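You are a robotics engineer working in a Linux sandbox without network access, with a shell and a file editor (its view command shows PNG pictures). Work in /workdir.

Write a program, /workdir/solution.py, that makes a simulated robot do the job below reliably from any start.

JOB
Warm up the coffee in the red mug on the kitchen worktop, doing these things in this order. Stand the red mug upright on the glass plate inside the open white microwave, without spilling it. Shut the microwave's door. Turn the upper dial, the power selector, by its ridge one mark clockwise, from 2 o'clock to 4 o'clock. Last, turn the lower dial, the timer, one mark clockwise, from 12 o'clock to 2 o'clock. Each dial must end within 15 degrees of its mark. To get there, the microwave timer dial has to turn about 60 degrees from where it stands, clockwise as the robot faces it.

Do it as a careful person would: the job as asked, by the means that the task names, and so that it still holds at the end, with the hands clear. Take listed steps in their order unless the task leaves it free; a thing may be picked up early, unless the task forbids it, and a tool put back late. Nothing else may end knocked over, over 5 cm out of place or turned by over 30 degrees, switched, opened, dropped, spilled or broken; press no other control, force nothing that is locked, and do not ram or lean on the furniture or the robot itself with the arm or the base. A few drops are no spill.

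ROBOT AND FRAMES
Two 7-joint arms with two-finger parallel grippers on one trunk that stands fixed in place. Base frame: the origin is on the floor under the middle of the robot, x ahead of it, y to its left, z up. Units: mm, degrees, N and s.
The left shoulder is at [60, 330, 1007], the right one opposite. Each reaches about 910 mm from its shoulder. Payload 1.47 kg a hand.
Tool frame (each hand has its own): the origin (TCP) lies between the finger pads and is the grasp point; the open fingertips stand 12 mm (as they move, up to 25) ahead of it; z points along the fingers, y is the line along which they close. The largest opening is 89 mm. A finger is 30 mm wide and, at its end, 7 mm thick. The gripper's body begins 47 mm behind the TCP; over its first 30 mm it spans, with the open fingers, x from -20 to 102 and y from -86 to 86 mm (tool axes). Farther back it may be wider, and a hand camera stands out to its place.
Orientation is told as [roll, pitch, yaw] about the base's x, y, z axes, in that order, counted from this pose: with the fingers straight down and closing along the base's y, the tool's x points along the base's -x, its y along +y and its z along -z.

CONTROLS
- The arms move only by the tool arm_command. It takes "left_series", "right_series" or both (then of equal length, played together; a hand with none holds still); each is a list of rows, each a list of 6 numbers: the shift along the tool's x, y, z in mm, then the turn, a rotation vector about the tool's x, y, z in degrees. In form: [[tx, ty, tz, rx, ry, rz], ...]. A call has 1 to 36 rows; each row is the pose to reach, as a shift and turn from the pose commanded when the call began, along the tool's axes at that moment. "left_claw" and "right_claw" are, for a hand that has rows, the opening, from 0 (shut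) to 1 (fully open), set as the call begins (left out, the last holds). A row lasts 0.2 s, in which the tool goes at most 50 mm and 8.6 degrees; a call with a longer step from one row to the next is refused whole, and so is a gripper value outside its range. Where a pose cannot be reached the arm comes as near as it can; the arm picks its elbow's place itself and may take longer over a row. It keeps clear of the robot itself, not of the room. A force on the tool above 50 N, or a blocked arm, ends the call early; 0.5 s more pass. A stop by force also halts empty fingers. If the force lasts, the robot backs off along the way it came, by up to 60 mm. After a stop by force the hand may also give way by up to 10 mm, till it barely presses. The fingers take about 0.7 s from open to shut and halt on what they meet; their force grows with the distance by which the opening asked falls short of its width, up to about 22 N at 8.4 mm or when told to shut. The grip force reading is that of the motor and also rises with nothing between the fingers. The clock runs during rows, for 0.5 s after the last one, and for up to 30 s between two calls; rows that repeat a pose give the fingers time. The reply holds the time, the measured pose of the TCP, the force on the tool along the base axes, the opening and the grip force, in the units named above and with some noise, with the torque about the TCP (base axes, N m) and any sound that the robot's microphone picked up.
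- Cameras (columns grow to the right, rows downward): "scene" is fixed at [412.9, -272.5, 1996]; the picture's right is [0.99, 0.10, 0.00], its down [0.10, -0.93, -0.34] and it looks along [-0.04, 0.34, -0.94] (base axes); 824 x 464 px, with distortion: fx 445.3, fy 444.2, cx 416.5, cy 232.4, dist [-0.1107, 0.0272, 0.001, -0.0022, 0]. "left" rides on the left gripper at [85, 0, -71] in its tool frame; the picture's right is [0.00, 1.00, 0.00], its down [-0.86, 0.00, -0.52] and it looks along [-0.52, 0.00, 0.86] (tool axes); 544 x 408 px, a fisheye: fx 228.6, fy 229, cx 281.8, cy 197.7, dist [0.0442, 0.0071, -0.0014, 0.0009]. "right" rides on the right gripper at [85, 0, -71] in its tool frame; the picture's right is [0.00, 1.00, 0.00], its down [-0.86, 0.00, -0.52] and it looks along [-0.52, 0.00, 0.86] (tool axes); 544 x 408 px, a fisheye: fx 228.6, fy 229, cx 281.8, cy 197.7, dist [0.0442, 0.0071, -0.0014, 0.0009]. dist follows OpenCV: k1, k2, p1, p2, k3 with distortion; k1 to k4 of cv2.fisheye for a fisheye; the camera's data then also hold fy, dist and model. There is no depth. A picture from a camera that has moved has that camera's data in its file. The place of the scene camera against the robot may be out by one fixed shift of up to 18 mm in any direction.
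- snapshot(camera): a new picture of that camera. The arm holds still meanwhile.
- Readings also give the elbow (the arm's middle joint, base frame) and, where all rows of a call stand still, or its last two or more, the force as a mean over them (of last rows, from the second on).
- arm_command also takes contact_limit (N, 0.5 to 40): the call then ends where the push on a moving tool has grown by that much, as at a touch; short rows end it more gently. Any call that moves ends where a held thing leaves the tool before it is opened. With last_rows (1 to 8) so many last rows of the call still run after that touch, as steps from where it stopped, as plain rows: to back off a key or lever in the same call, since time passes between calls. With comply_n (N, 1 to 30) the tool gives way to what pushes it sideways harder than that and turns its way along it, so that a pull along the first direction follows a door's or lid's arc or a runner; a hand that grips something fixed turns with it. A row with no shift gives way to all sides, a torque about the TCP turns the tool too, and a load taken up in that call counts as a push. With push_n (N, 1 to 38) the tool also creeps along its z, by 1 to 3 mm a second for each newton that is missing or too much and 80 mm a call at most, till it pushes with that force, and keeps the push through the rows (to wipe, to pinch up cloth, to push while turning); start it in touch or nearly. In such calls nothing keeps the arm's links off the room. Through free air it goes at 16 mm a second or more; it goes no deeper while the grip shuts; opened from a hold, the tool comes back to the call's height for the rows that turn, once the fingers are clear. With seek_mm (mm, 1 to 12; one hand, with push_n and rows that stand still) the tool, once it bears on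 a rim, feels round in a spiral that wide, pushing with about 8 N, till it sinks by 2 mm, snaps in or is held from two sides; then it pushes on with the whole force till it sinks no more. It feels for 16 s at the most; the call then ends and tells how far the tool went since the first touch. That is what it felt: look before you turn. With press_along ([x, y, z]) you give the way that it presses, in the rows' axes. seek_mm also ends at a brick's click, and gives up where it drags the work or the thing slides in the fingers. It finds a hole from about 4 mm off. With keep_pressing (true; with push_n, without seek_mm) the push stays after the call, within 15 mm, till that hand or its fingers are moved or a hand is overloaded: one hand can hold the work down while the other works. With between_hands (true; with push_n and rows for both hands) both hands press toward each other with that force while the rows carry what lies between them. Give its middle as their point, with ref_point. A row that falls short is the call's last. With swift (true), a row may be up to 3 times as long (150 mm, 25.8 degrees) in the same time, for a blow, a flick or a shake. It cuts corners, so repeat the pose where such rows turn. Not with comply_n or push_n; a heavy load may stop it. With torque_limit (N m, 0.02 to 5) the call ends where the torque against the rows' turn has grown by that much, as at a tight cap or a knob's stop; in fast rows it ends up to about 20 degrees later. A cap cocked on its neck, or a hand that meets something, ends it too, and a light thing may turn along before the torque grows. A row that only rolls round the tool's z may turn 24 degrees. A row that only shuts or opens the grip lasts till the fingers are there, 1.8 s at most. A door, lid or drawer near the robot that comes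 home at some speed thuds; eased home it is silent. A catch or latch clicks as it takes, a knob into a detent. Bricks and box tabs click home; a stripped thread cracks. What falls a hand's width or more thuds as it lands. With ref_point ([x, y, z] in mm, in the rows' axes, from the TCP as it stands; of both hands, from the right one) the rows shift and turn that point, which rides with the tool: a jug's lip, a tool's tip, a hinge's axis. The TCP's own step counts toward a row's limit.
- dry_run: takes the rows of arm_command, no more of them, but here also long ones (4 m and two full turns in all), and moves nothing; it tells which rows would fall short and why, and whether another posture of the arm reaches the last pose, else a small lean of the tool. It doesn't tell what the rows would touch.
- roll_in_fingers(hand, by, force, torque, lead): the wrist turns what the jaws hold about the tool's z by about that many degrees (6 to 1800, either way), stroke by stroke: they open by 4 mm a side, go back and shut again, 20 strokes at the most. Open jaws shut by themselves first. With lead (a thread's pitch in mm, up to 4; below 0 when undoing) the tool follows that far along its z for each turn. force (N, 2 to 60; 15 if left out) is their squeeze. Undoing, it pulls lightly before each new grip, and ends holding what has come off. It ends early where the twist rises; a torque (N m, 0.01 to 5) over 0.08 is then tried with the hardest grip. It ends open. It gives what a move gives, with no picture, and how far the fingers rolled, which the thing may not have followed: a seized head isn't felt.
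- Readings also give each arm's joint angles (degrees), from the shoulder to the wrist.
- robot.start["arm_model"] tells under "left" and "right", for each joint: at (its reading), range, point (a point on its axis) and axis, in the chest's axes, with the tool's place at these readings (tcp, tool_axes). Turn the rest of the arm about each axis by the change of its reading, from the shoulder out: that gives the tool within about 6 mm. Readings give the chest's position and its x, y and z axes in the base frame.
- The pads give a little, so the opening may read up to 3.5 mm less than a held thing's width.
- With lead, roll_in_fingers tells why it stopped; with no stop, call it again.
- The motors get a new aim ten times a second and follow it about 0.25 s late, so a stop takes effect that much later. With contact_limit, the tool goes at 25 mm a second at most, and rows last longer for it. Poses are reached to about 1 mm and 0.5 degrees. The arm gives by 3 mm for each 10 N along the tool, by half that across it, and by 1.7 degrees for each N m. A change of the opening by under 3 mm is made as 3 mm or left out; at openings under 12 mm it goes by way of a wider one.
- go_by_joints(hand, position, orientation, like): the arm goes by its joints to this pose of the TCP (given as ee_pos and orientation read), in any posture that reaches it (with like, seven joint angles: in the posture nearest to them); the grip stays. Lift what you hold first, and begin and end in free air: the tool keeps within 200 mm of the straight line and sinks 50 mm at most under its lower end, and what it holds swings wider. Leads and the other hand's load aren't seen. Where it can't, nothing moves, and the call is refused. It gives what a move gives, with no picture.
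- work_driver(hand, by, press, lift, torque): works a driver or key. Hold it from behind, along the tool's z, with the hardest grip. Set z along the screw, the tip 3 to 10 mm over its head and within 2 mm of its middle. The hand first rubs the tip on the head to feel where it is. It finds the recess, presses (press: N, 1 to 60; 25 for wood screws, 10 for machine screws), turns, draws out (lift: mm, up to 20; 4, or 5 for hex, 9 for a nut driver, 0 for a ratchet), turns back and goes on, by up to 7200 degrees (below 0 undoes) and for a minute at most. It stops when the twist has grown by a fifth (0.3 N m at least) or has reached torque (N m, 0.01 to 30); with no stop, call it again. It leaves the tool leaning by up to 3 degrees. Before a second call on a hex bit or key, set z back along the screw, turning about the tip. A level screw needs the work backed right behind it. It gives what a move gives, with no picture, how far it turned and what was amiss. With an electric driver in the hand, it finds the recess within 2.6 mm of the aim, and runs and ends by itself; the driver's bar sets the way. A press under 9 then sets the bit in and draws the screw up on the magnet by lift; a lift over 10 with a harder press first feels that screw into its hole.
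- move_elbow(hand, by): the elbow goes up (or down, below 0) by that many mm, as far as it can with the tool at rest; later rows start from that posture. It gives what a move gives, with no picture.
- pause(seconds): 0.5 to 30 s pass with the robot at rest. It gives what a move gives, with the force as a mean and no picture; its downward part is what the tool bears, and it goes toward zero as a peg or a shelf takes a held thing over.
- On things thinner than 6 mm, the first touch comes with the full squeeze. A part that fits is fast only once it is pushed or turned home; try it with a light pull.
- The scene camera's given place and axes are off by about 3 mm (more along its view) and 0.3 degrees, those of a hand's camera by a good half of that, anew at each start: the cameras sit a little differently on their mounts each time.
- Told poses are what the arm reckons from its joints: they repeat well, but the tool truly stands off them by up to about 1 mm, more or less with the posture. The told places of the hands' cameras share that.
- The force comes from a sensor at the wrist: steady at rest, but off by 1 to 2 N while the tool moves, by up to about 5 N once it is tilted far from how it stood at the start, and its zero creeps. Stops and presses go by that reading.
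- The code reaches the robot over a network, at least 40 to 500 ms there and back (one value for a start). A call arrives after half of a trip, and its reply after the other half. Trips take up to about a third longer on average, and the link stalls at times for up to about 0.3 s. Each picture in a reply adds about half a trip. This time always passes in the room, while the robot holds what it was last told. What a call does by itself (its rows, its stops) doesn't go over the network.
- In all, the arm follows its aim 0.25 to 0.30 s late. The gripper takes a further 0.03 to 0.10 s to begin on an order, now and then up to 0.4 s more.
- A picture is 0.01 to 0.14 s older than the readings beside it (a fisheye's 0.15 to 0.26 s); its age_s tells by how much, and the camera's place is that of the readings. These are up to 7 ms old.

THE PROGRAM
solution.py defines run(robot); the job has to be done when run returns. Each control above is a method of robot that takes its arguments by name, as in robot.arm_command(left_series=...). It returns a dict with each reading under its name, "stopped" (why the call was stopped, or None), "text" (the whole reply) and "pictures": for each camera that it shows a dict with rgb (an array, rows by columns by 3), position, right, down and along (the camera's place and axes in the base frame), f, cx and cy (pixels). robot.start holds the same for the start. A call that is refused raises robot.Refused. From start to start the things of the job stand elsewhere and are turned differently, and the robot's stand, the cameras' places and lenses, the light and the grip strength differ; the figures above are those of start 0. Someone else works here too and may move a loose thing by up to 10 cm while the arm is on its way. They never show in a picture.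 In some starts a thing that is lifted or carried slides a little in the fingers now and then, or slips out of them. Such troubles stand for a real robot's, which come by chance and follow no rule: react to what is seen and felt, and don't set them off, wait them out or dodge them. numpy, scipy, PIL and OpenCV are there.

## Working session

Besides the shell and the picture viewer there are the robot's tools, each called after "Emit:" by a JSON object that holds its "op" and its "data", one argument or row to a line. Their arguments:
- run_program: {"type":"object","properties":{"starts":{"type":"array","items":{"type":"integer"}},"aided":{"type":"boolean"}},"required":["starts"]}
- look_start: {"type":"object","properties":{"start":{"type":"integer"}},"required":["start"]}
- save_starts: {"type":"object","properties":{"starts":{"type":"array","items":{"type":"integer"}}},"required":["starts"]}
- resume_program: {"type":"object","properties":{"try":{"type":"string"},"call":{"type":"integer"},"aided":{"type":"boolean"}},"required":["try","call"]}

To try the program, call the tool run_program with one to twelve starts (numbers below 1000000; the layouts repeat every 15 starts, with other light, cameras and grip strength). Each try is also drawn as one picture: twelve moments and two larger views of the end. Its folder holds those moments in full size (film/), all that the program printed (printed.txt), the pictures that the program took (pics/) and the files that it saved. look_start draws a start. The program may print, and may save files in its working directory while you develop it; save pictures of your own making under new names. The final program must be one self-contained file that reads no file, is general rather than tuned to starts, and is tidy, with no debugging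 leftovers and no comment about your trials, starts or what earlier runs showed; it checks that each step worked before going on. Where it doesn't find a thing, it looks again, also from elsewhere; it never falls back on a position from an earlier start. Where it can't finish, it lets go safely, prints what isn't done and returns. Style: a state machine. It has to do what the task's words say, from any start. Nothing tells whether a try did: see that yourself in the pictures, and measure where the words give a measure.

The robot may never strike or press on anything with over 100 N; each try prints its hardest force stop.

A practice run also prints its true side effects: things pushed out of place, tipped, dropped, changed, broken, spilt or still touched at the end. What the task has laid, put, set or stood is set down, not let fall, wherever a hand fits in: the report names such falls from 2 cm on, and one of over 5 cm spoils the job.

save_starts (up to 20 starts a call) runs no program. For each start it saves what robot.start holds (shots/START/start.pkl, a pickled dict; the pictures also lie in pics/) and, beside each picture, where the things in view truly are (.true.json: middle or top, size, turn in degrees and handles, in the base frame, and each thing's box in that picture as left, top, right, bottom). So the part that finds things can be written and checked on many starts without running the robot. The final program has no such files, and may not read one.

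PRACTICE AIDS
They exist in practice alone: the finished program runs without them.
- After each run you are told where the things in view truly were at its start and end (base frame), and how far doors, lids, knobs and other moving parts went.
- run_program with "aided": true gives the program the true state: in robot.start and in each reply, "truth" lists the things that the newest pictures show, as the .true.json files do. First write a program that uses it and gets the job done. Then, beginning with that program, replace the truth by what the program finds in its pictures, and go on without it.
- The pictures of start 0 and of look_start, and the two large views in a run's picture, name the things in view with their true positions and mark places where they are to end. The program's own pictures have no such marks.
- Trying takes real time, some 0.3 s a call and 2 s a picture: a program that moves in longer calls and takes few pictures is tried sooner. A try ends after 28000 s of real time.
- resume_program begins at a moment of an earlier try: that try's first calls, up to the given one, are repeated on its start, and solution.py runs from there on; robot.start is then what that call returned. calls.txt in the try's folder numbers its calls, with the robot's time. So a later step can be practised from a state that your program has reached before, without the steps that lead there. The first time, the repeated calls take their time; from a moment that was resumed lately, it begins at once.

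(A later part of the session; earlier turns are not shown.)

View /tmp/sc0.png

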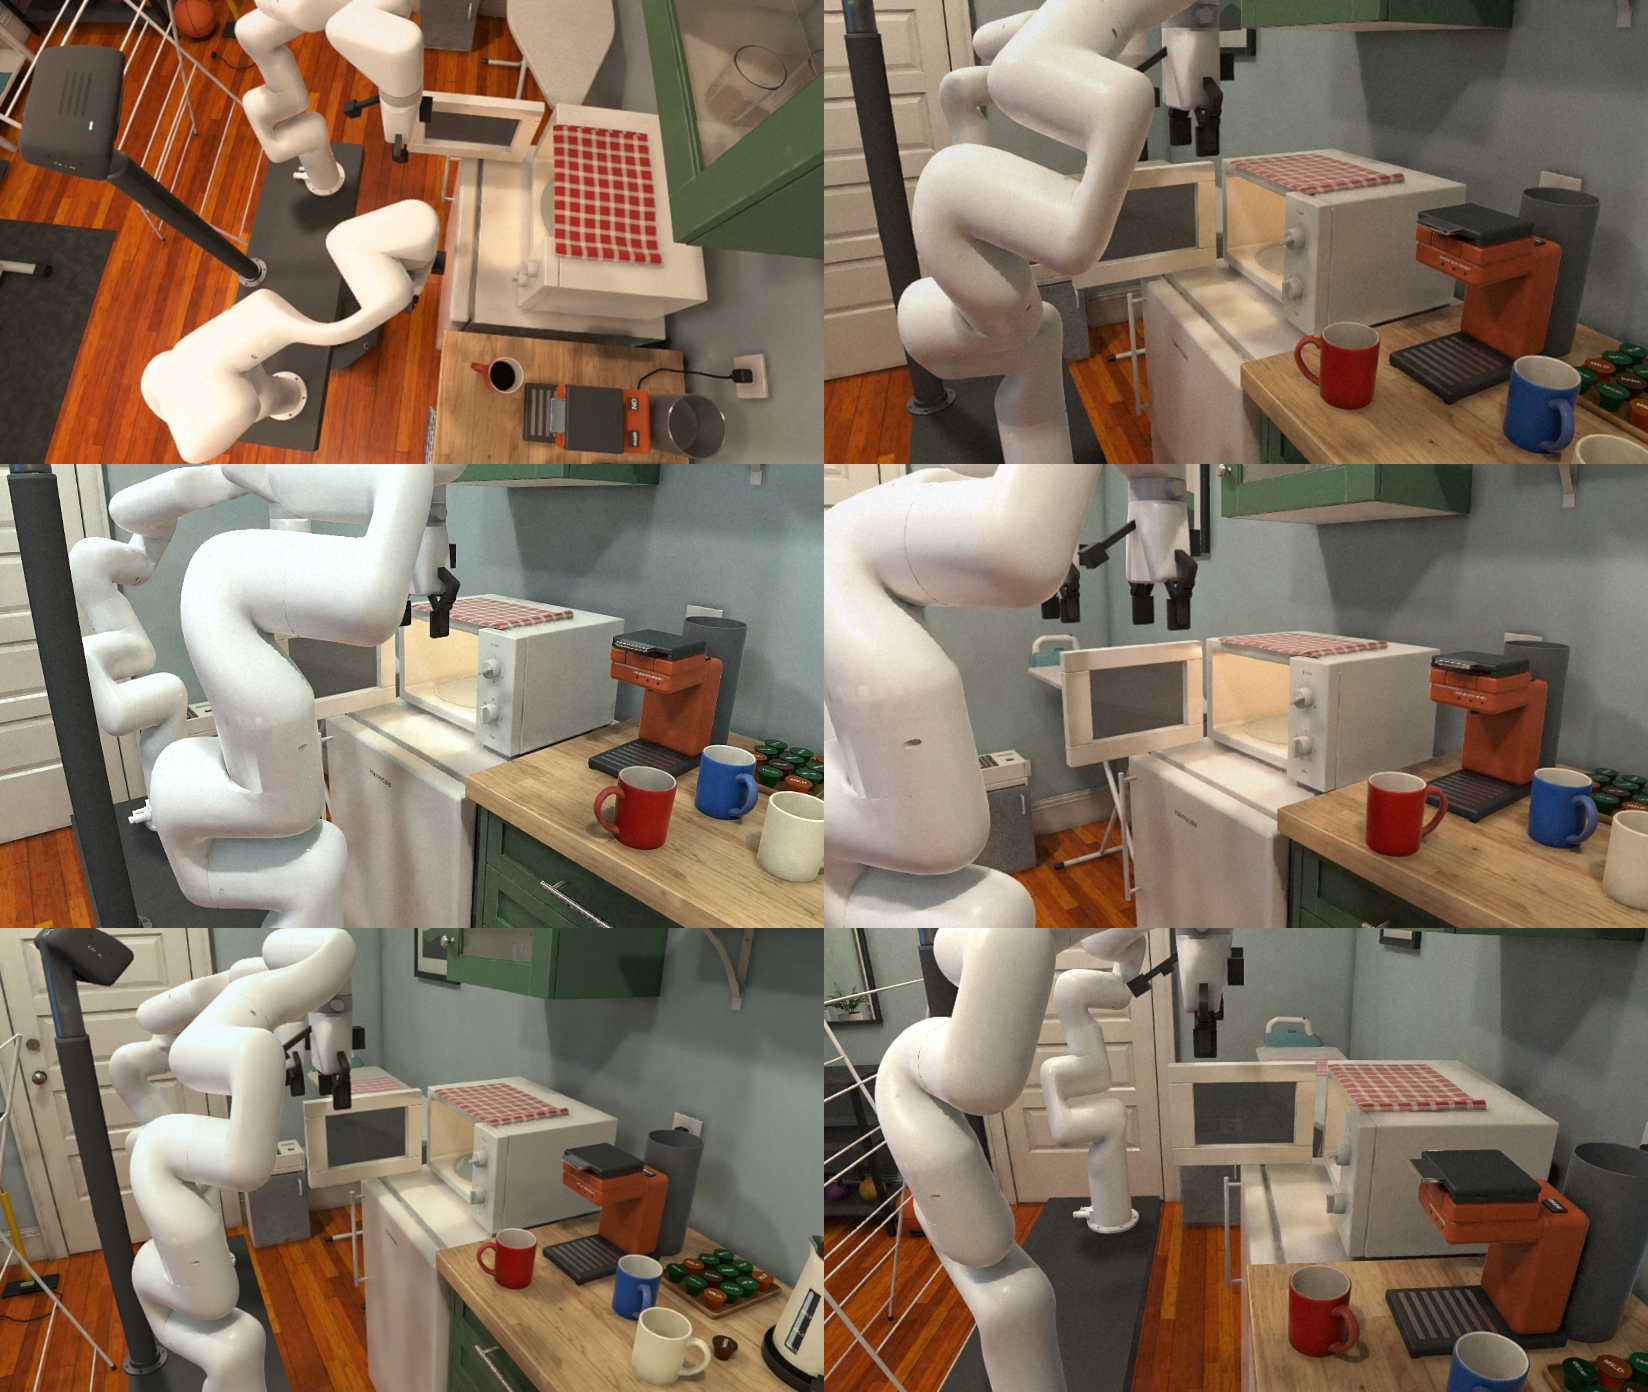

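View /tmp/sc1.png

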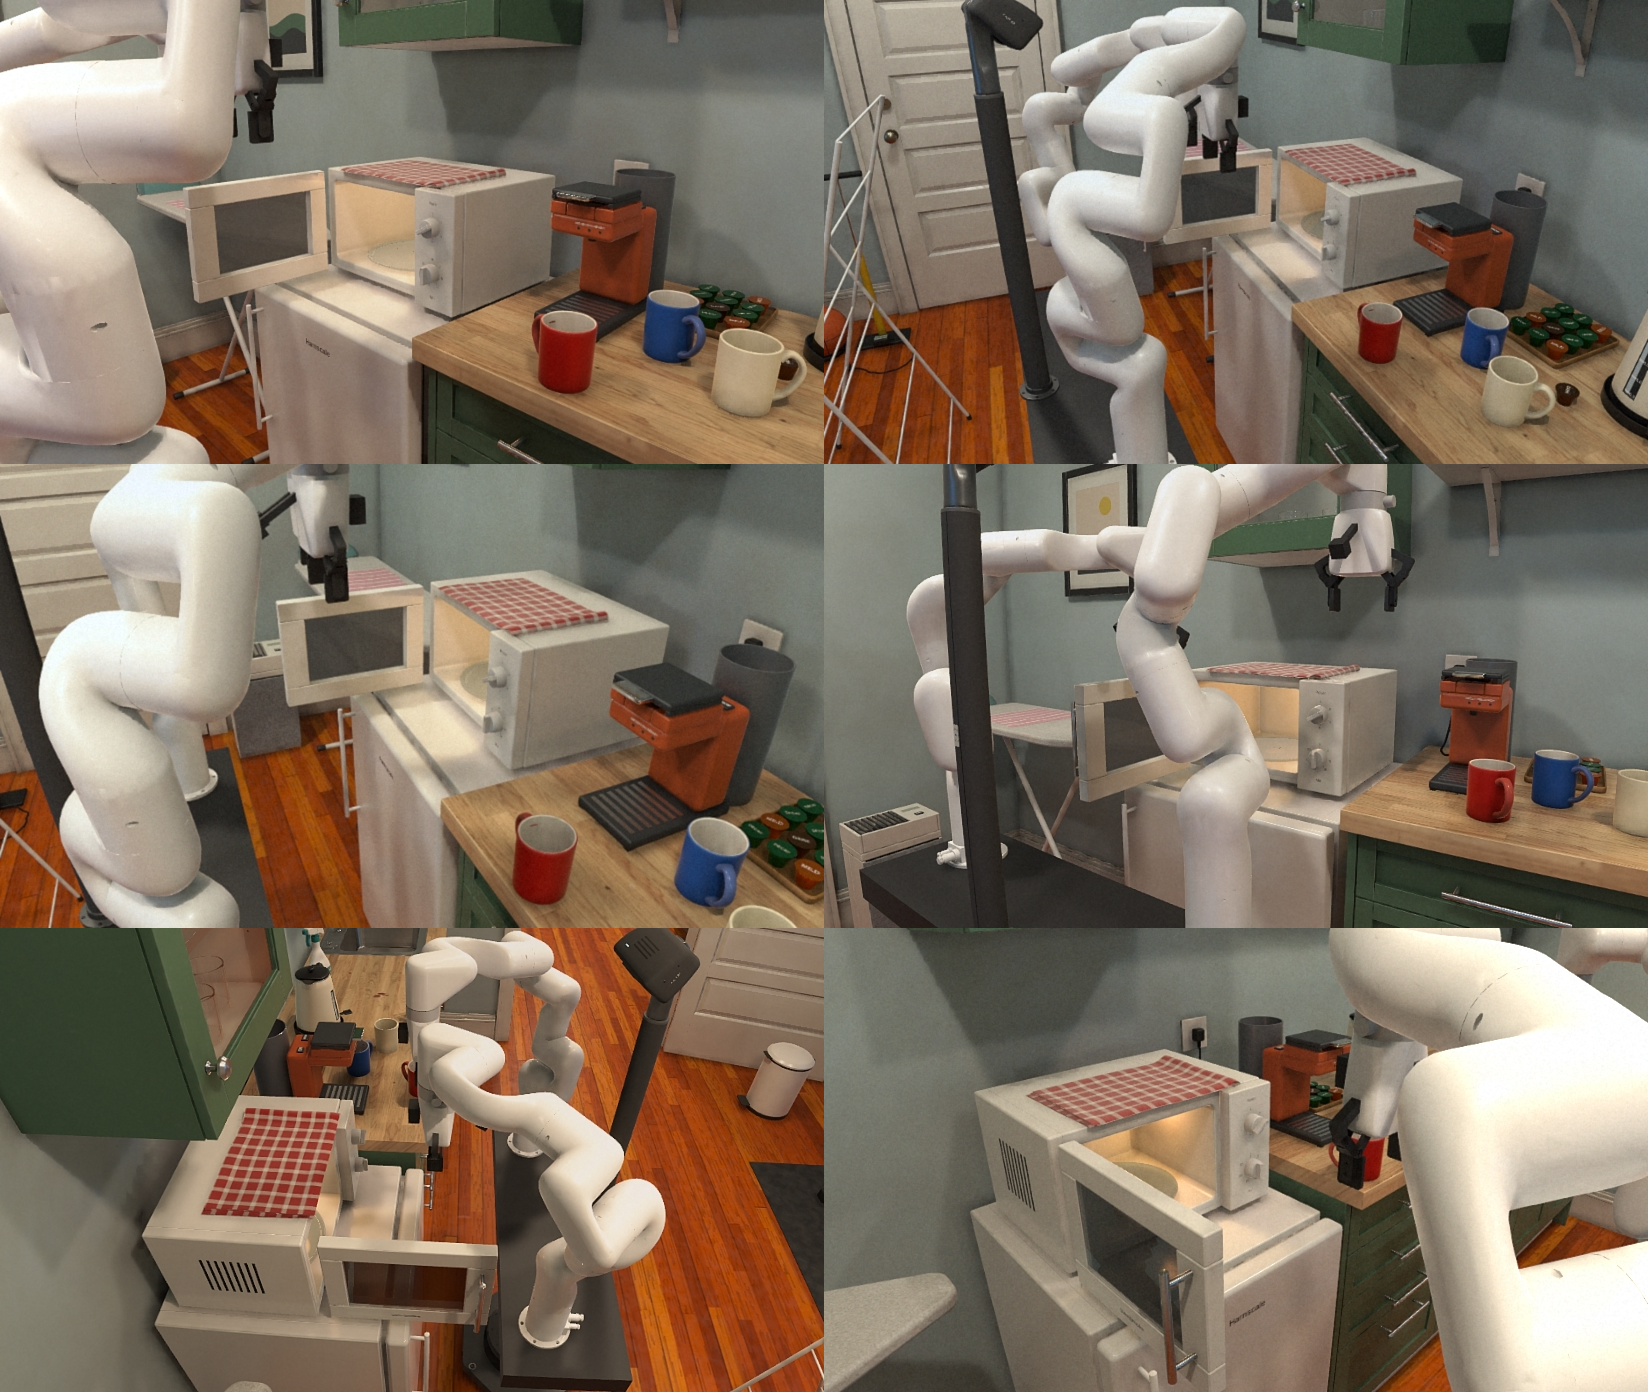

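View /tmp/sc2.png

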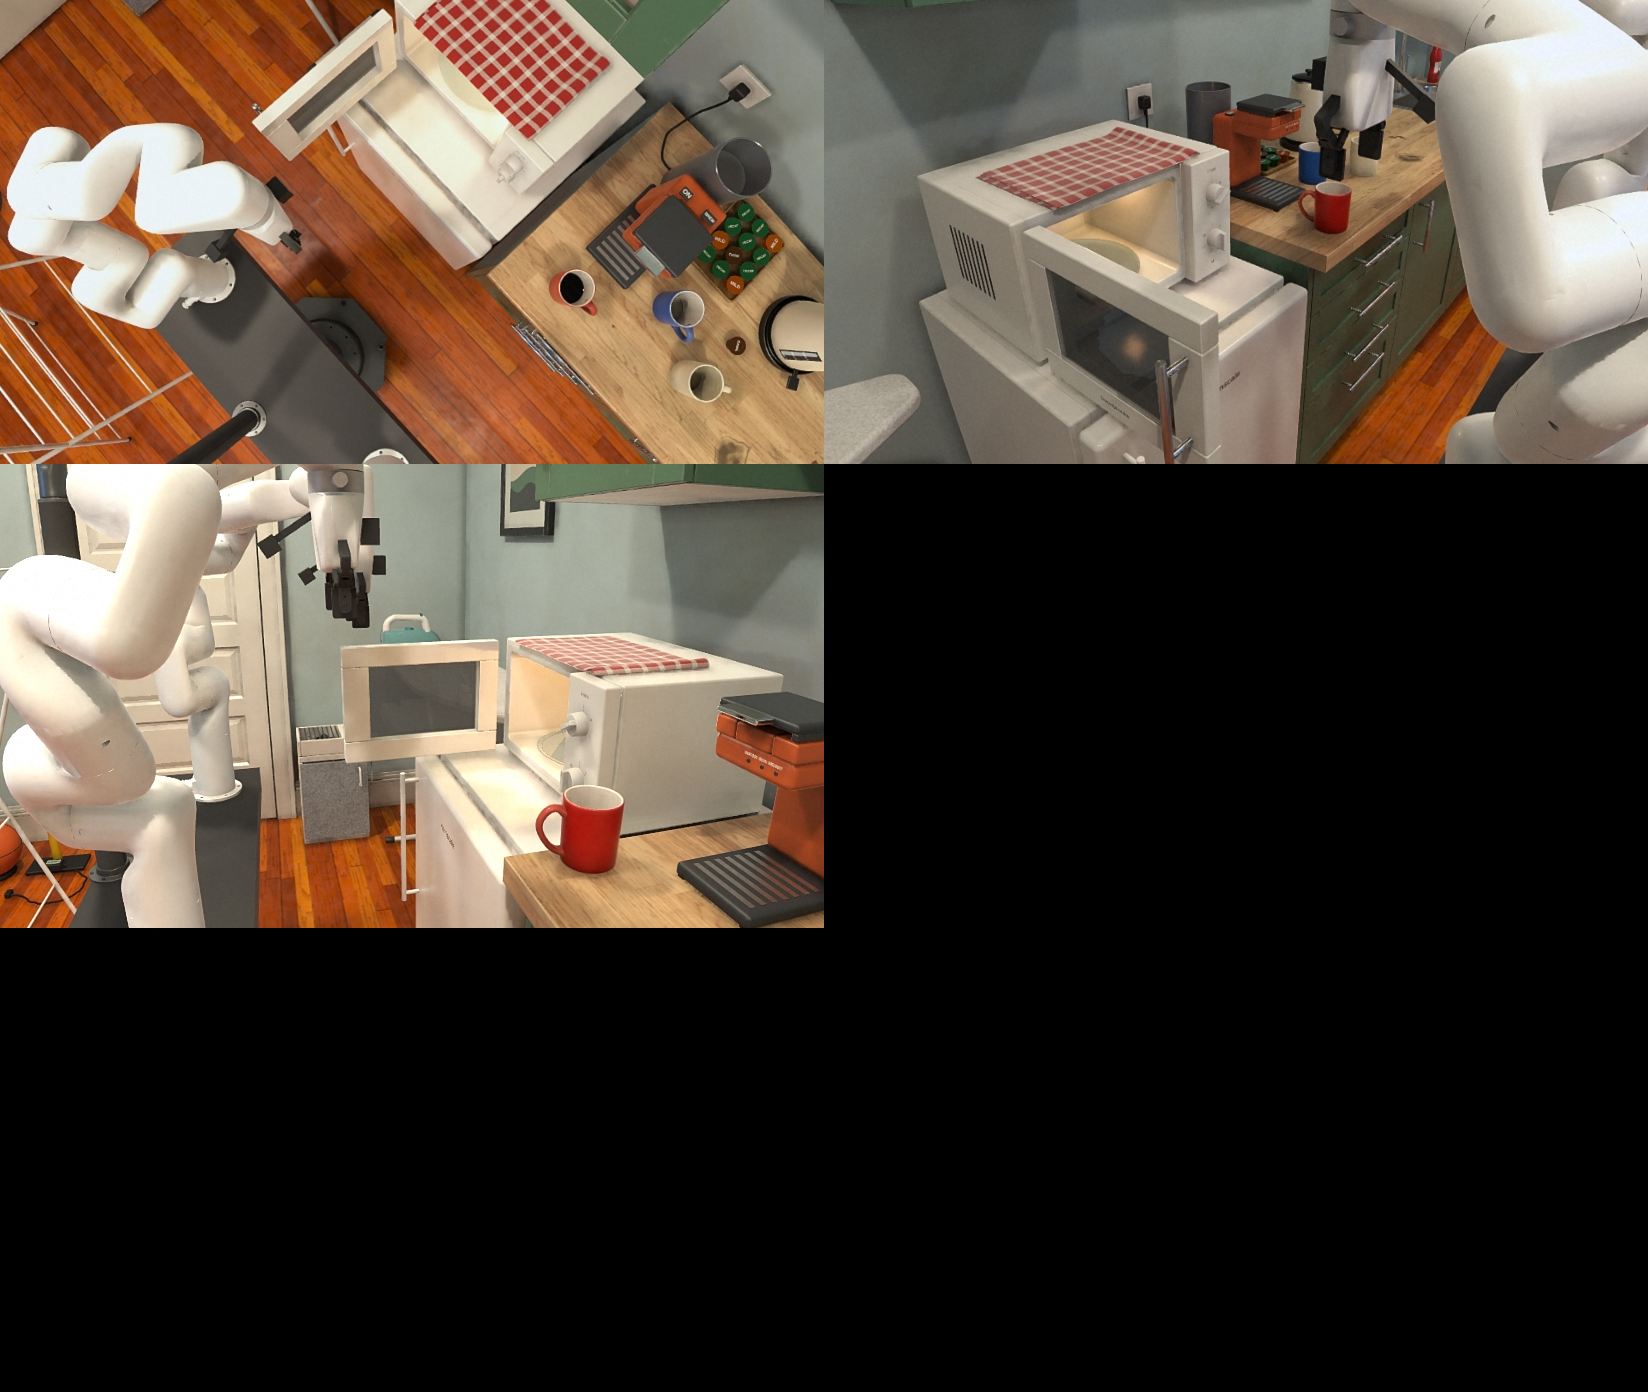

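```bash
mkdir -p /workdir/dev && cd /workdir/dev && cat > base.py <<'E'
import numpy as np, cv2, pickle, json
from scipy.spatial.transform import Rotation as Rot
DOWN = np.diag([-1.0, 1.0, -1.0])
def pose(R, p):
    T = np.eye(4); T[:3,:3] = R; T[:3,3] = p; return T
def from_rpy(rpy): return Rot.from_euler('xyz', rpy, degrees=True).as_matrix() @ DOWN
def to_rpy(R): return Rot.from_matrix(R @ DOWN).as_euler('xyz', degrees=True)
def tool_pose(r, h): return pose(from_rpy(r[h+'_orientation']), r[h+'_ee_pos'])
def aim(yaw, dip, roll=0.0):
    """fingers along heading yaw, dipping by dip; roll 0 = camera on top"""
    y, d = np.radians([yaw, dip])
    z = np.array([np.cos(y)*np.cos(d), np.sin(y)*np.cos(d), -np.sin(d)])
    x = np.array([np.cos(y)*np.sin(d), np.sin(y)*np.sin(d), np.cos(d)])
    return np.column_stack([x, np.cross(z, x), z]) @ Rot.from_euler('z', roll, degrees=True).as_matrix()
def rows_to(T0, T1, mm=30, deg=7):
    D = np.linalg.inv(T0) @ T1
    rv = Rot.from_matrix(D[:3,:3]).as_rotvec(degrees=True)
    n = int(max(1, np.ceil(np.linalg.norm(D[:3,3])/mm), np.ceil(np.linalg.norm(rv)/deg)))
    return [list(np.r_[D[:3,3], rv]*k/n) for k in range(1, n+1)]
def project(c, P):
    P = np.asarray(P, float); d = P - np.asarray(c['position'])
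    x, y, z = d @ np.asarray(c['right']), d @ np.asarray(c['down']), d @ np.asarray(c['along'])
    k = c['dist']
    if c['model'] == 'fisheye':
        r = np.hypot(x, y) + 1e-9; t = np.arctan2(r, z); t2 = t*t
        s = t*(1+t2*(k[0]+t2*(k[1]+t2*(k[2]+t2*k[3]))))/r
        u, v = x*s, y*s
    else:
        z = np.where(z > 1, z, np.nan); a, b = x/z, y/z; r2 = a*a+b*b
        g = 1+r2*(k[0]+r2*(k[1]+r2*k[4]))
        u = a*g+2*k[2]*a*b+k[3]*(r2+2*a*a); v = b*g+k[2]*(r2+2*b*b)+2*k[3]*a*b
    return np.stack([c['f']*u+c['cx'], c['fy']*v+c['cy']], -1)
def rays(c, uv):
    uv = np.asarray(uv, float).reshape(-1,1,2)
    K = np.array([[c['f'],0,c['cx']],[0,c['fy'],c['cy']],[0,0,1]])
    if c['model']=='fisheye': n = cv2.fisheye.undistortPoints(uv, K, np.asarray(c['dist'],float))
    else: n = cv2.undistortPoints(uv, K, np.asarray(c['dist'],float))
    n = n.reshape(-1,2)
    d = n[:,:1]*np.asarray(c['right'])+n[:,1:]*np.asarray(c['down'])+np.asarray(c['along'])
    return d/np.linalg.norm(d,axis=1,keepdims=True)
def triangulate(obs):
    A = np.zeros((3,3)); b = np.zeros(3)
    for c, uv in obs:
        d = rays(c, uv)[0]; M = np.eye(3)-np.outer(d,d); A += M; b += M@np.asarray(c['position'])
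    P = np.linalg.solve(A,b)
    return P, [float(np.round(np.linalg.norm(project(c,P)-uv),1)) for c,uv in obs]
E
cat > explore1.py <<'E'
def run(robot):
    st = {'r': robot.start}
    shots = []
    def move(h, T, claw=None):
        rows = rows_to(tool_pose(st['r'], h), T)
        kw = {h+'_series': rows}
        if claw is not None: kw[h+'_claw'] = claw
        r = robot.arm_command(**kw); st['r'] = r
        print(r['text']); print('pics', list(r.get('pictures', {})))
        return r
    def snap(cam):
        r = robot.snapshot(camera=cam); shots.append(r); return r
    r = robot.dry_run(left_series=[[0,0,-50,0,0,0],[0,0,-900,0,0,0]]); print(r)
    move('right', pose(aim(0, 70, 180), [400,-260,1200])); r = snap('right'); print({k:v for k,v in r.items() if k!='pictures'})
    move('left', pose(aim(0, 50, 180), [450,220,1200])); snap('left')
    move('left', pose(aim(-10, 40, 180), [520,200,1150])); snap('left')
    move('right', pose(aim(30, 50, 180), [480,-160,1200])); snap('right')
    move('right', pose(aim(0, 70, 180), [400,-330,1250]))
    move('left', pose(aim(0, 60, 180), [450,120,1250]))
    for R,p in [(aim(-20,30,0),[520,120,1150])]:
        r = robot.go_by_joints(hand='left', position=p, orientation=list(to_rpy(R))); st['r']=r; print(r['text'])
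    snap('left'); snap('scene')
    move('left', pose(aim(-20,10,0),[540,120,1030])); snap('left'); snap('scene')
    move('left', pose(aim(0,0,0),[600,200,990])); snap('left'); snap('scene')
    move('left', pose(aim(-20,0,0),[570,30,1000])); snap('left')
    move('left', pose(aim(0,0,0),[580,6,1044])); snap('left'); snap('scene')
    pickle.dump(shots, open('shots.pkl','wb'))
E
cat base.py explore1.py > ../solution.py
```

```text
(no output)
```

Emit:
{"op": "run_program", "data": {
  "starts": [0],
  "aided": true
}}

```text
start 0: the program ran to its end; ended at 24 s after 25 calls; force stops 0; side effects: none; picture: runs/002_start0/film.png
truly, at the start (base frame, mm): mug middle [586.0, -223.0, 957.0], turned 167.0 degrees; microwave plate top [834.0, 227.0, 902.0], turned -90.0 degrees; microwave door middle [482.0, 394.0, 991.0], turned to 90.0 degrees (shut 0.0, open 100.0); microwave power dial middle [640.0, 6.0, 1044.0], turned to 60.0 degrees (shut 0.0, open 180.0); microwave timer dial middle [640.0, 6.0, 947.0], turned to 0.0 degrees (shut 0.0, open 300.0); pod lid middle [739.0, -300.0, 1148.0], turned to -0.0 degrees (shut 0.0, open 85.0)
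truly, at the end (base frame, mm): mug middle [586.0, -223.0, 957.0], turned 167.0 degrees; microwave plate top [834.0, 227.0, 902.0], turned -90.0 degrees; microwave door middle [482.0, 394.0, 991.0], turned to 90.0 degrees (shut 0.0, open 100.0); microwave power dial middle [640.0, 6.0, 1044.0], turned to 60.0 degrees (shut 0.0, open 180.0); microwave timer dial middle [640.0, 6.0, 947.0], turned to 0.0 degrees (shut 0.0, open 300.0); tea towel middle [792.0, 180.0, 1123.0], its own corners [[906.0, 347.0, 1121.0], [901.0, 345.0, 1123.0], [902.0, 338.0, 1124.0], [902.0, 333.0, 1126.0]], 27% lying open; microwave turntable middle [834.0, 227.0, 898.0], turned to 0.0 degrees (shut 0.0, open 90.0); pod lid middle [739.0, -300.0, 1148.0], turned to -0.0 degrees (shut 0.0, open 85.0); coffee maker power button middle [836.0, -268.0, 1114.0], slid to -0.0 (shut 0.0, open 3.0); pod coffee maker middle [830.0, -300.0, 1036.0], turned -90.0 degrees
truly, parts that move: microwave door turns from 0 (shut) to 100 (open) degrees: 90 at the start, 90 to 90 on the way, 90 at the end; microwave power dial turns from 0 (shut) to 180 (open) degrees: 60 at the start, 60 to 60 on the way, 60 at the end; microwave timer dial turns from 0 (shut) to 300 (open) degrees: 0 at the start, 0 to 0 on the way, 0 at the end; pod lid turns from 0 (shut) to 85 (open) degrees: -0 at the start, -0 to -0 on the way, -0 at the end; coffee maker power button slides from 0 (shut) to 3 (open) mm: -0 at the start, -0 to -0 on the way, -0 at the end; microwave turntable turns from 0 (shut) to 90 (open) degrees: 0 at the start, 0 to 0 on the way, 0 at the end; brew button slides from 0 (shut) to 3 (open) mm: -0 at the start, -0 to -0 on the way, -0 at the end
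force: [-1.7, -1.5, -0.2]
left_wrist_torque: [-0.02, -0.06, 0.24]
left_width: 88.8
left_grip_force: 0.1
left_joint angles: [-70.1, -104.6, 92.9, 136.6, 175.1, 27.6, -71.0]
left_elbow: [13.0, 46.0, 931.0]
right_ee_pos: [399.5, -329.8, 1250.0]
right_orientation: [0.3, -20.1, -0.4]
right_wrist_force: [-0.1, -0.1, 0.0]
right_wrist_torque: [0.01, 0.01, 0.0]
right_width: 88.8
right_grip_force: 0.1
right_joint angles: [46.1, -39.6, -22.6, 105.5, -22.7, 92.5, -158.6]
right_elbow: [-29.0, -452.2, 1264.1]
left joints allow a turn about the tool's z of: [120.0, -240.0]
chest position: [-0.2, -0.1, 1006.9]
chest axes: [[1.0, 0.0, 0.0001], [0.0, 1.0, 0.0], [-0.0001, 0.0, 1.0]]
pics []
clock: 22.0
left_ee_pos: [575.1, 54.9, 998.5]
left_orientation: [-33.0, 89.9, 130.1]
left_wrist_force: [-1.0, -1.0, -0.2]
left_wrist_torque: [0.0, -0.04, 0.22]
left_width: 88.8
left_grip_force: 0.1
left_joint angles: [-61.0, -115.4, 90.0, 133.0, 170.0, 32.5, -56.8]
left_elbow: [-22.1, 72.9, 880.8]
left hand out of reach, approached as far as the arm can: row 6 (row 6: the arm would meet the robot's body; short by 27.0 mm and 3.0 degrees)
right_ee_pos: [399.5, -329.8, 1250.0]
right_orientation: [0.3, -20.1, -0.4]
right_wrist_force: [0.2, -0.2, -0.1]
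right_wrist_torque: [0.02, 0.04, 0.01]
right_width: 88.8
right_grip_force: 0.0
right_joint angles: [46.1, -39.6, -22.6, 105.5, -22.7, 92.5, -158.6]
right_elbow: [-29.0, -452.2, 1264.1]
left joints allow a turn about the tool's z of: [110.0, 0.0]
chest position: [-0.1, -0.1, 1006.9]
chest axes: [[1.0, 0.0, 0.0], [0.0, 1.0, 0.0], [0.0, 0.0, 1.0]]
pics []
clock: 23.1
left_ee_pos: [575.3, 55.3, 998.6]
left_orientation: [-38.2, 89.9, 125.0]
left_wrist_force: [-1.0, -1.0, -0.1]
left_wrist_torque: [0.0, -0.03, 0.21]
left_width: 88.8
left_grip_force: 0.0
left_joint angles: [-61.0, -115.4, 90.0, 133.1, 170.0, 32.6, -56.8]
left_elbow: [-22.1, 72.9, 880.8]
left hand out of reach, approached as far as the arm can: row 1 (row 1: the arm would meet the robot's body; short by 22.0 mm and 6.0 degrees)
right_ee_pos: [399.5, -329.8, 1249.9]
right_orientation: [0.3, -20.1, -0.4]
right_wrist_force: [0.2, -0.2, -0.2]
right_wrist_torque: [0.02, 0.03, 0.0]
right_width: 88.8
right_grip_force: 0.1
right_joint angles: [46.1, -39.6, -22.6, 105.5, -22.7, 92.5, -158.6]
right_elbow: [-29.0, -452.2, 1264.1]
left joints allow a turn about the tool's z of: [110.0, 0.0]
chest position: [-0.1, -0.1, 1006.9]
chest axes: [[1.0, 0.0, 0.0], [0.0, 1.0, 0.0], [0.0, 0.0, 1.0]]
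pics []
```

```bash
cd /workdir && ls runs/002_start0 runs/002_start0/* && cat runs/002_start0/calls.txt | cut -c1-200 && grep -E "joint angles|allow|reach|^\{|elbow" runs/002_start0/printed.txt | cut -c1-900 | grep -v "^right_elbow" | head -60
```

```text
runs/002_start0/calls.txt
runs/002_start0/film.png
runs/002_start0/printed.txt
runs/002_start0/shots.pkl
runs/002_start0/solution.py

runs/002_start0:
calls.txt
film
film.png
pics
printed.txt
shots.pkl
solution.py

runs/002_start0/film:
00_0s.png
01_6s.png
02_6s.png
03_12s.png
04_15s.png
05_15s.png
06_18s.png
07_18s.png
08_20s.png
09_23s.png
10_23s.png
11_24s.png

runs/002_start0/pics:
000_left.json
000_left.png
000_right.json
000_right.png
000_scene.json
000_scene.png
003_right.json
003_right.png
005_left.json
005_left.png
008_left.json
008_left.png
010_right.json
010_right.png
015_left.json
015_left.png
016_scene.json
016_scene.png
018_left.json
018_left.png
019_scene.json
019_scene.png
021_left.json
021_left.png
022_scene.json
022_scene.png
024_left.json
024_left.png
026_left.json
026_left.png
027_scene.json
027_scene.png
1 0.1 s dry_run
2 2.2 s arm_command
3 2.3 s snapshot
4 4.3 s arm_command
5 4.4 s snapshot
6 5.9 s arm_command
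7 6.0 s snapshot
8 8.1 s arm_command
9 8.2 s snapshot
10 10.3 s arm_command
11 12.1 s arm_command
12 14.8 s go_by_joints
13 15.1 s snapshot
14 15.3 s snapshot
15 17.4 s arm_command
16 17.5 s snapshot
17 17.7 s snapshot
18 19.2 s arm_command
19 19.4 s snapshot
20 19.6 s snapshot
21 22.0 s arm_command
22 22.1 s snapshot
23 23.1 s arm_command
24 23.3 s snapshot
25 23.5 s snapshot
{'stopped': None, 'text': 'left hand would fall short: row 2 (row 2: the arm is stretched; short by 765.0 mm and 0.0 degrees; no clear posture reaches the last pose from here)', 'left hand would fall short': 'row 2 (row 2: the arm is stretched; short by 765.0 mm and 0.0 degrees; no clear posture reaches the last pose from here)', 'truth': [{'name': 'mug', 'centre': [586.0, -223.0, 957.0], 'size': [116.0, 78.0, 95.0], 'yaw': 167.0, 'tilt': 0, 'foot_top_z': [910.0, 1005.0], 'handles': [[534.0, -211.0, 965.0]]}, {'name': 'microwave plate', 'top': [834.0, 227.0, 902.0], 'size': [197.0, 197.0], 'yaw': -90.0}, {'name': 'microwave door', 'centre': [482.0, 394.0, 991.0], 'handles': [[337.0, 446.0, 991.0]], 'moves': 'turns', 'axis': [0.0, 0.0, -1.0], 'pivot': [654.0, 408.0, 985.0], 'now': 90.0, 'shut_open': [0.0, 100.0]}, {'name': 'microwave power dial', 'centre': [640.0, 6.0, 1044.0], 'handles':
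left_joint angles: [57.7, -26.2, -19.9, 95.0, -9.2, 109.5, -143.6]
left_elbow: [29.9, 412.2, 1291.8]
right_joint angles: [29.5, -37.1, -8.5, 116.8, -12.2, 81.3, -158.4]
right joints allow a turn about the tool's z of: [360.0, -60.0]
{'stopped': None, 'text': 'taken', 'taken': '', 'truth': [{'name': 'mug', 'centre': [586.0, -223.0, 957.0], 'size': [116.0, 78.0, 95.0], 'yaw': 167.0, 'tilt': 0, 'foot_top_z': [910.0, 1005.0], 'handles': [[534.0, -211.0, 965.0]]}, {'name': 'microwave plate', 'top': [834.0, 227.0, 902.0], 'size': [197.0, 197.0], 'yaw': -90.0}, {'name': 'microwave door', 'centre': [482.0, 394.0, 991.0], 'handles': [[337.0, 446.0, 991.0]], 'moves': 'turns', 'axis': [0.0, 0.0, -1.0], 'pivot': [654.0, 408.0, 985.0], 'now': 90.0, 'shut_open': [0.0, 100.0]}, {'name': 'microwave power dial', 'centre': [640.0, 6.0, 1044.0], 'handles': [[640.0, 6.0, 1044.0]], 'moves': 'turns', 'axis': [1.0, 0.0, 0.0], 'pivot': [654.0, 6.0, 1044.0], 'now': 60.0, 'shut_open': [0.0, 180.0]}, {'name': 'microwave timer dial', 'centre': [640.0, 6.0, 947.0], 'handles': [[640.0, 6.0, 947.0]], 'moves': 'turns', 'axis': [1.0, 0.0, 0.0], 'pi
left_joint angles: [50.8, -42.1, -17.0, 127.3, -37.4, 62.7, -137.0]
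left_elbow: [-29.0, 463.0, 1258.2]
right_joint angles: [29.4, -37.0, -8.2, 116.6, -12.4, 81.4, -158.3]
left joints allow a turn about the tool's z of: [50.0, -360.0]
left_joint angles: [51.5, -36.0, -29.0, 136.3, -47.8, 32.5, -139.2]
left_elbow: [-4.1, 452.2, 1271.1]
right_joint angles: [29.4, -37.0, -8.2, 116.7, -12.4, 81.4, -158.3]
left joints allow a turn about the tool's z of: [50.0, -360.0]
left_joint angles: [51.5, -36.1, -29.0, 136.4, -47.9, 32.5, -139.2]
left_elbow: [-5.0, 452.0, 1271.0]
right_joint angles: [54.1, -35.7, -24.7, 124.5, -17.6, 48.9, -174.8]
right joints allow a turn about the tool's z of: [360.0, -30.0]
left_joint angles: [51.5, -36.1, -29.0, 136.3, -47.9, 32.5, -139.2]
left_elbow: [-4.1, 451.9, 1271.0]
right_joint angles: [46.1, -39.7, -22.6, 105.6, -22.6, 92.4, -158.5]
right joints allow a turn about the tool's z of: [360.0, -50.0]
left_joint angles: [58.0, -21.8, -14.4, 100.9, -26.2, 78.3, -136.2]
left_elbow: [38.0, 389.1, 1298.0]
right_joint angles: [46.1, -39.6, -22.6, 105.5, -22.7, 92.5, -158.6]
left joints allow a turn about the tool's z of: [40.0, -330.0]
left_joint angles: [-20.4, -36.3, 44.5, 137.6, 62.9, 15.6, -41.5]
left_elbow: [-61.0, 246.1, 1264.9]
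right_joint angles: [46.1, -39.6, -22.6, 105.5, -22.7, 92.5, -158.6]
left_joint angles: [-50.9, -55.4, 76.2, 145.2, 162.2, 34.9, -112.6]
left_elbow: [-48.1, 116.1, 1183.9]
right_joint angles: [46.1, -39.6, -22.6, 105.5, -22.7, 92.5, -158.6]
left joints allow a turn about the tool's z of: [30.0, -320.0]
left_joint angles: [-70.1, -104.6, 92.9, 136.6, 175.1, 27.6, -71.0]
left_elbow: [13.0, 46.0, 931.0]
right_joint angles: [46.1, -39.6, -22.6, 105.5, -22.7, 92.5, -158.6]
left joints allow a turn about the tool's z of: [120.0, -240.0]
left_joint angles: [-61.0, -115.4, 90.0, 133.0, 170.0, 32.5, -56.8]
left_elbow: [-22.1, 72.9, 880.8]
left hand out of reach, approached as far as the arm can: row 6 (row 6: the arm would meet the robot's body; short by 27.0 mm and 3.0 degrees)
right_joint angles: [46.1, -39.6, -22.6, 105.5, -22.7, 92.5, -158.6]
left joints allow a turn about the tool's z of: [110.0, 0.0]
left_joint angles: [-61.0, -115.4, 90.0, 133.1, 170.0, 32.6, -56.8]
left_elbow: [-22.1, 72.9, 880.8]
left hand out of reach, approached as far as the arm can: row 1 (row 1: the arm would meet the robot's body; short by 22.0 mm and 6.0 degrees)
right_joint angles: [46.1, -39.6, -22.6, 105.5, -22.7, 92.5, -158.6]
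left joints allow a turn about the tool's z of: [110.0, 0.0]
```

View /workdir/runs/002_start0/film.png

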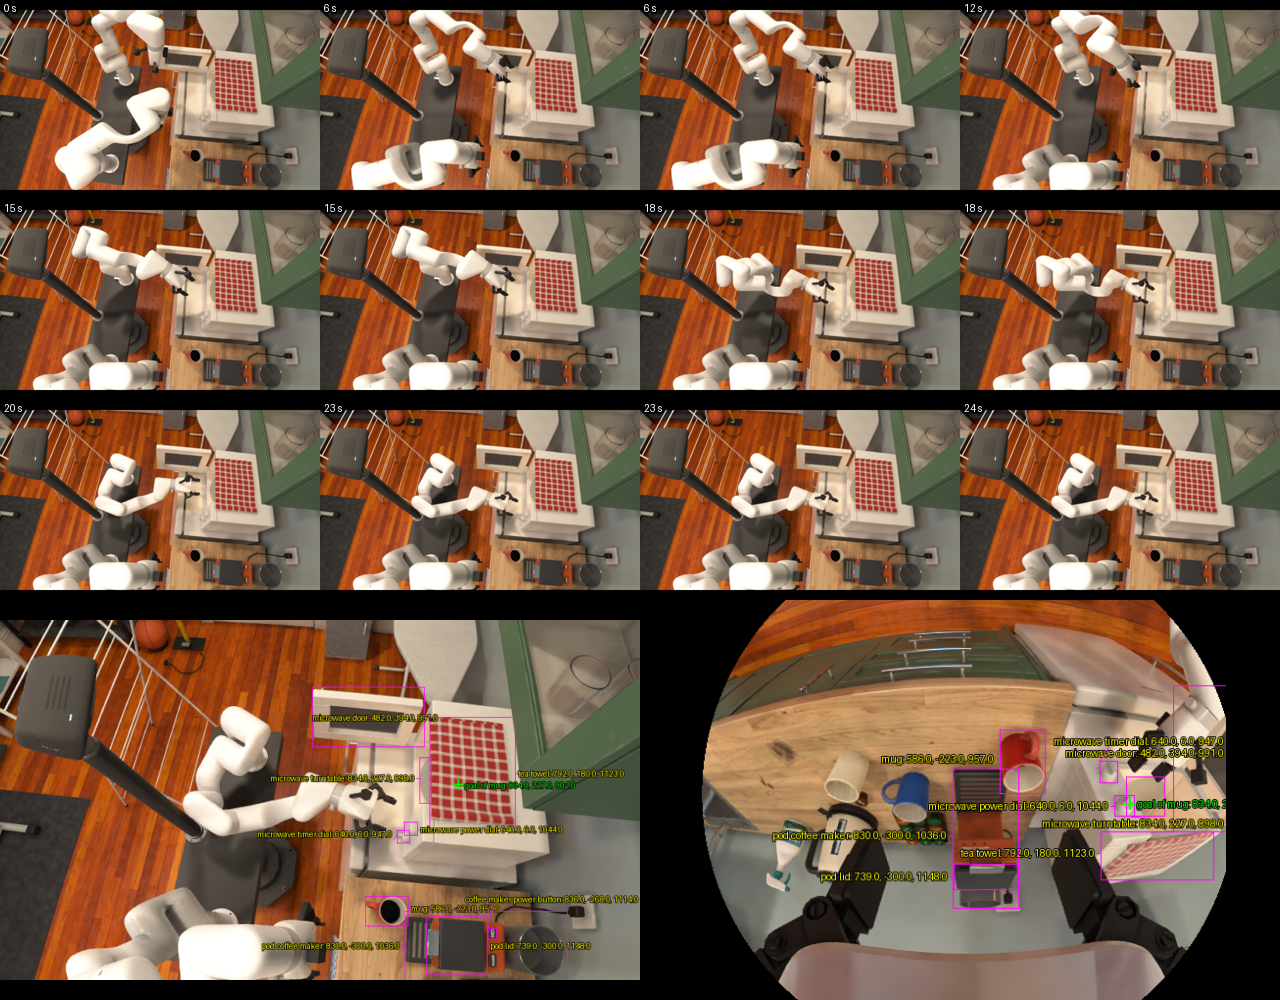

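```bash
cd /workdir && cat > dev/sheet.py <<'E'
import sys,cv2,numpy as np
def sheet(ims,cols,out,scale=1.0):
    ims=[cv2.imread(i) if isinstance(i,str) else i for i in ims]
    h=max(i.shape[0] for i in ims); w=max(i.shape[1] for i in ims)
    ims=[cv2.copyMakeBorder(i,0,h-i.shape[0],0,w-i.shape[1],cv2.BORDER_CONSTANT) for i in ims]
    while len(ims)%cols: ims.append(np.zeros_like(ims[0]))
    S=np.vstack([np.hstack(ims[i:i+cols]) for i in range(0,len(ims),cols)])
    if scale!=1: S=cv2.resize(S,None,fx=scale,fy=scale,interpolation=cv2.INTER_AREA if scale<1 else cv2.INTER_CUBIC)
    cv2.imwrite(out,S)
if __name__=='__main__':
    sheet(sys.argv[4:],int(sys.argv[2]),sys.argv[1],float(sys.argv[3]))
E
P=runs/002_start0/pics; python3 dev/sheet.py /tmp/a.png 3 1 $P/003_right.png $P/005_left.png $P/008_left.png $P/010_right.png $P/015_left.png $P/018_left.png $P/021_left.png $P/024_left.png $P/026_left.png
```

```text
(no output)
```

View /tmp/a.png

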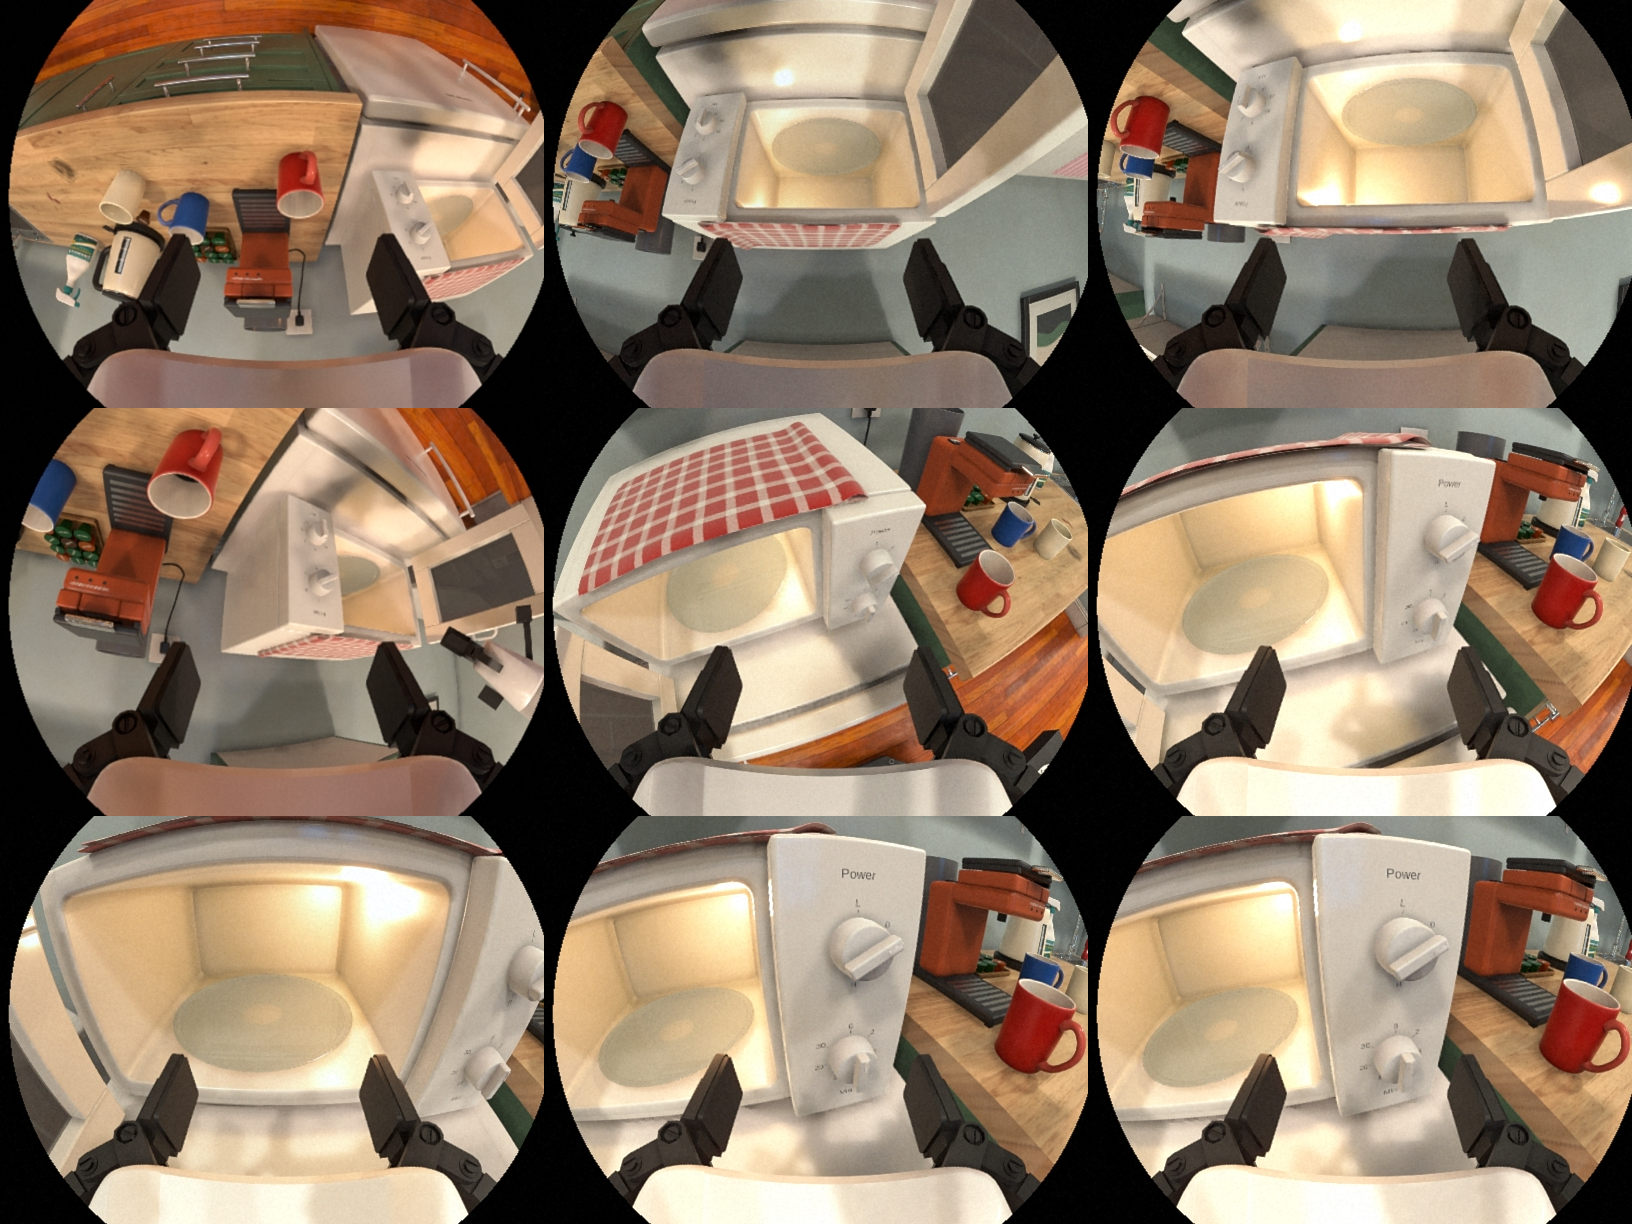

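```bash
cd /workdir/dev && cat > ortho.py <<'E'
from base import *
from sheet import sheet
def load(path):
    c=json.load(open(path.replace('.png','.json'))); c['rgb']=cv2.imread(path)[:,:,::-1].copy(); return c
def ortho(c,axis,val,ar,br,s=1.5,grid=50,off=(0,0,0),gain=None):
    """axis x: a=y (left to right descending), b=z ; axis z: a=y, b=x ; axis y: a=x, b=z"""
    a=np.arange(ar[0],ar[1],np.sign(ar[1]-ar[0])/s); b=np.arange(br[0],br[1],np.sign(br[1]-br[0])/s)
    A,B=np.meshgrid(a,b); V=np.full_like(A,val)
    P={'x':(V,A,B),'z':(B,A,V),'y':(A,V,B)}[axis]
    uv=np.nan_to_num(project(c,np.stack(P,-1)+off),nan=-9).astype(np.float32)
    im=cv2.remap(c['rgb'][:,:,::-1].copy(),uv[...,0],uv[...,1],cv2.INTER_CUBIC)
    if gain: im=np.clip((im.astype(float)-gain[0])*gain[1],0,255).astype(np.uint8)
    ov=im.copy()
    for v in range(int(np.ceil(min(ar)/grid))*grid,int(max(ar)),grid):
        i=int(round(abs(v-ar[0])*s)); cv2.line(ov,(i,0),(i,im.shape[0]),(255,0,0),1); cv2.putText(im,str(v),(i+2,11),0,.38,(0,200,0),1,cv2.LINE_AA)
    for v in range(int(np.ceil(min(br)/grid))*grid,int(max(br)),grid):
        i=int(round(abs(v-br[0])*s)); cv2.line(ov,(0,i),(im.shape[1],i),(255,0,0),1); cv2.putText(im,str(v),(2,i-2),0,.38,(0,200,0),1,cv2.LINE_AA)
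    return cv2.addWeighted(im,.75,ov,.25,0)
E
python3 - <<'E'
from ortho import *
P='../runs/002_start0/pics/'
cs=[load(P+n+'.png') for n in ['008_left','018_left','021_left','024_left']]
sheet([ortho(c,'x',682,(450,-80),(1150,840),1.5) for c in cs],2,'/tmp/a.png')
cs=[load(P+n+'.png') for n in ['008_left','010_right','018_left','024_left']]
sheet([ortho(c,'x',654,(80,-60),(1140,850),2.8,20) for c in cs],4,'/tmp/b.png')
E
```

```text
(no output)
```

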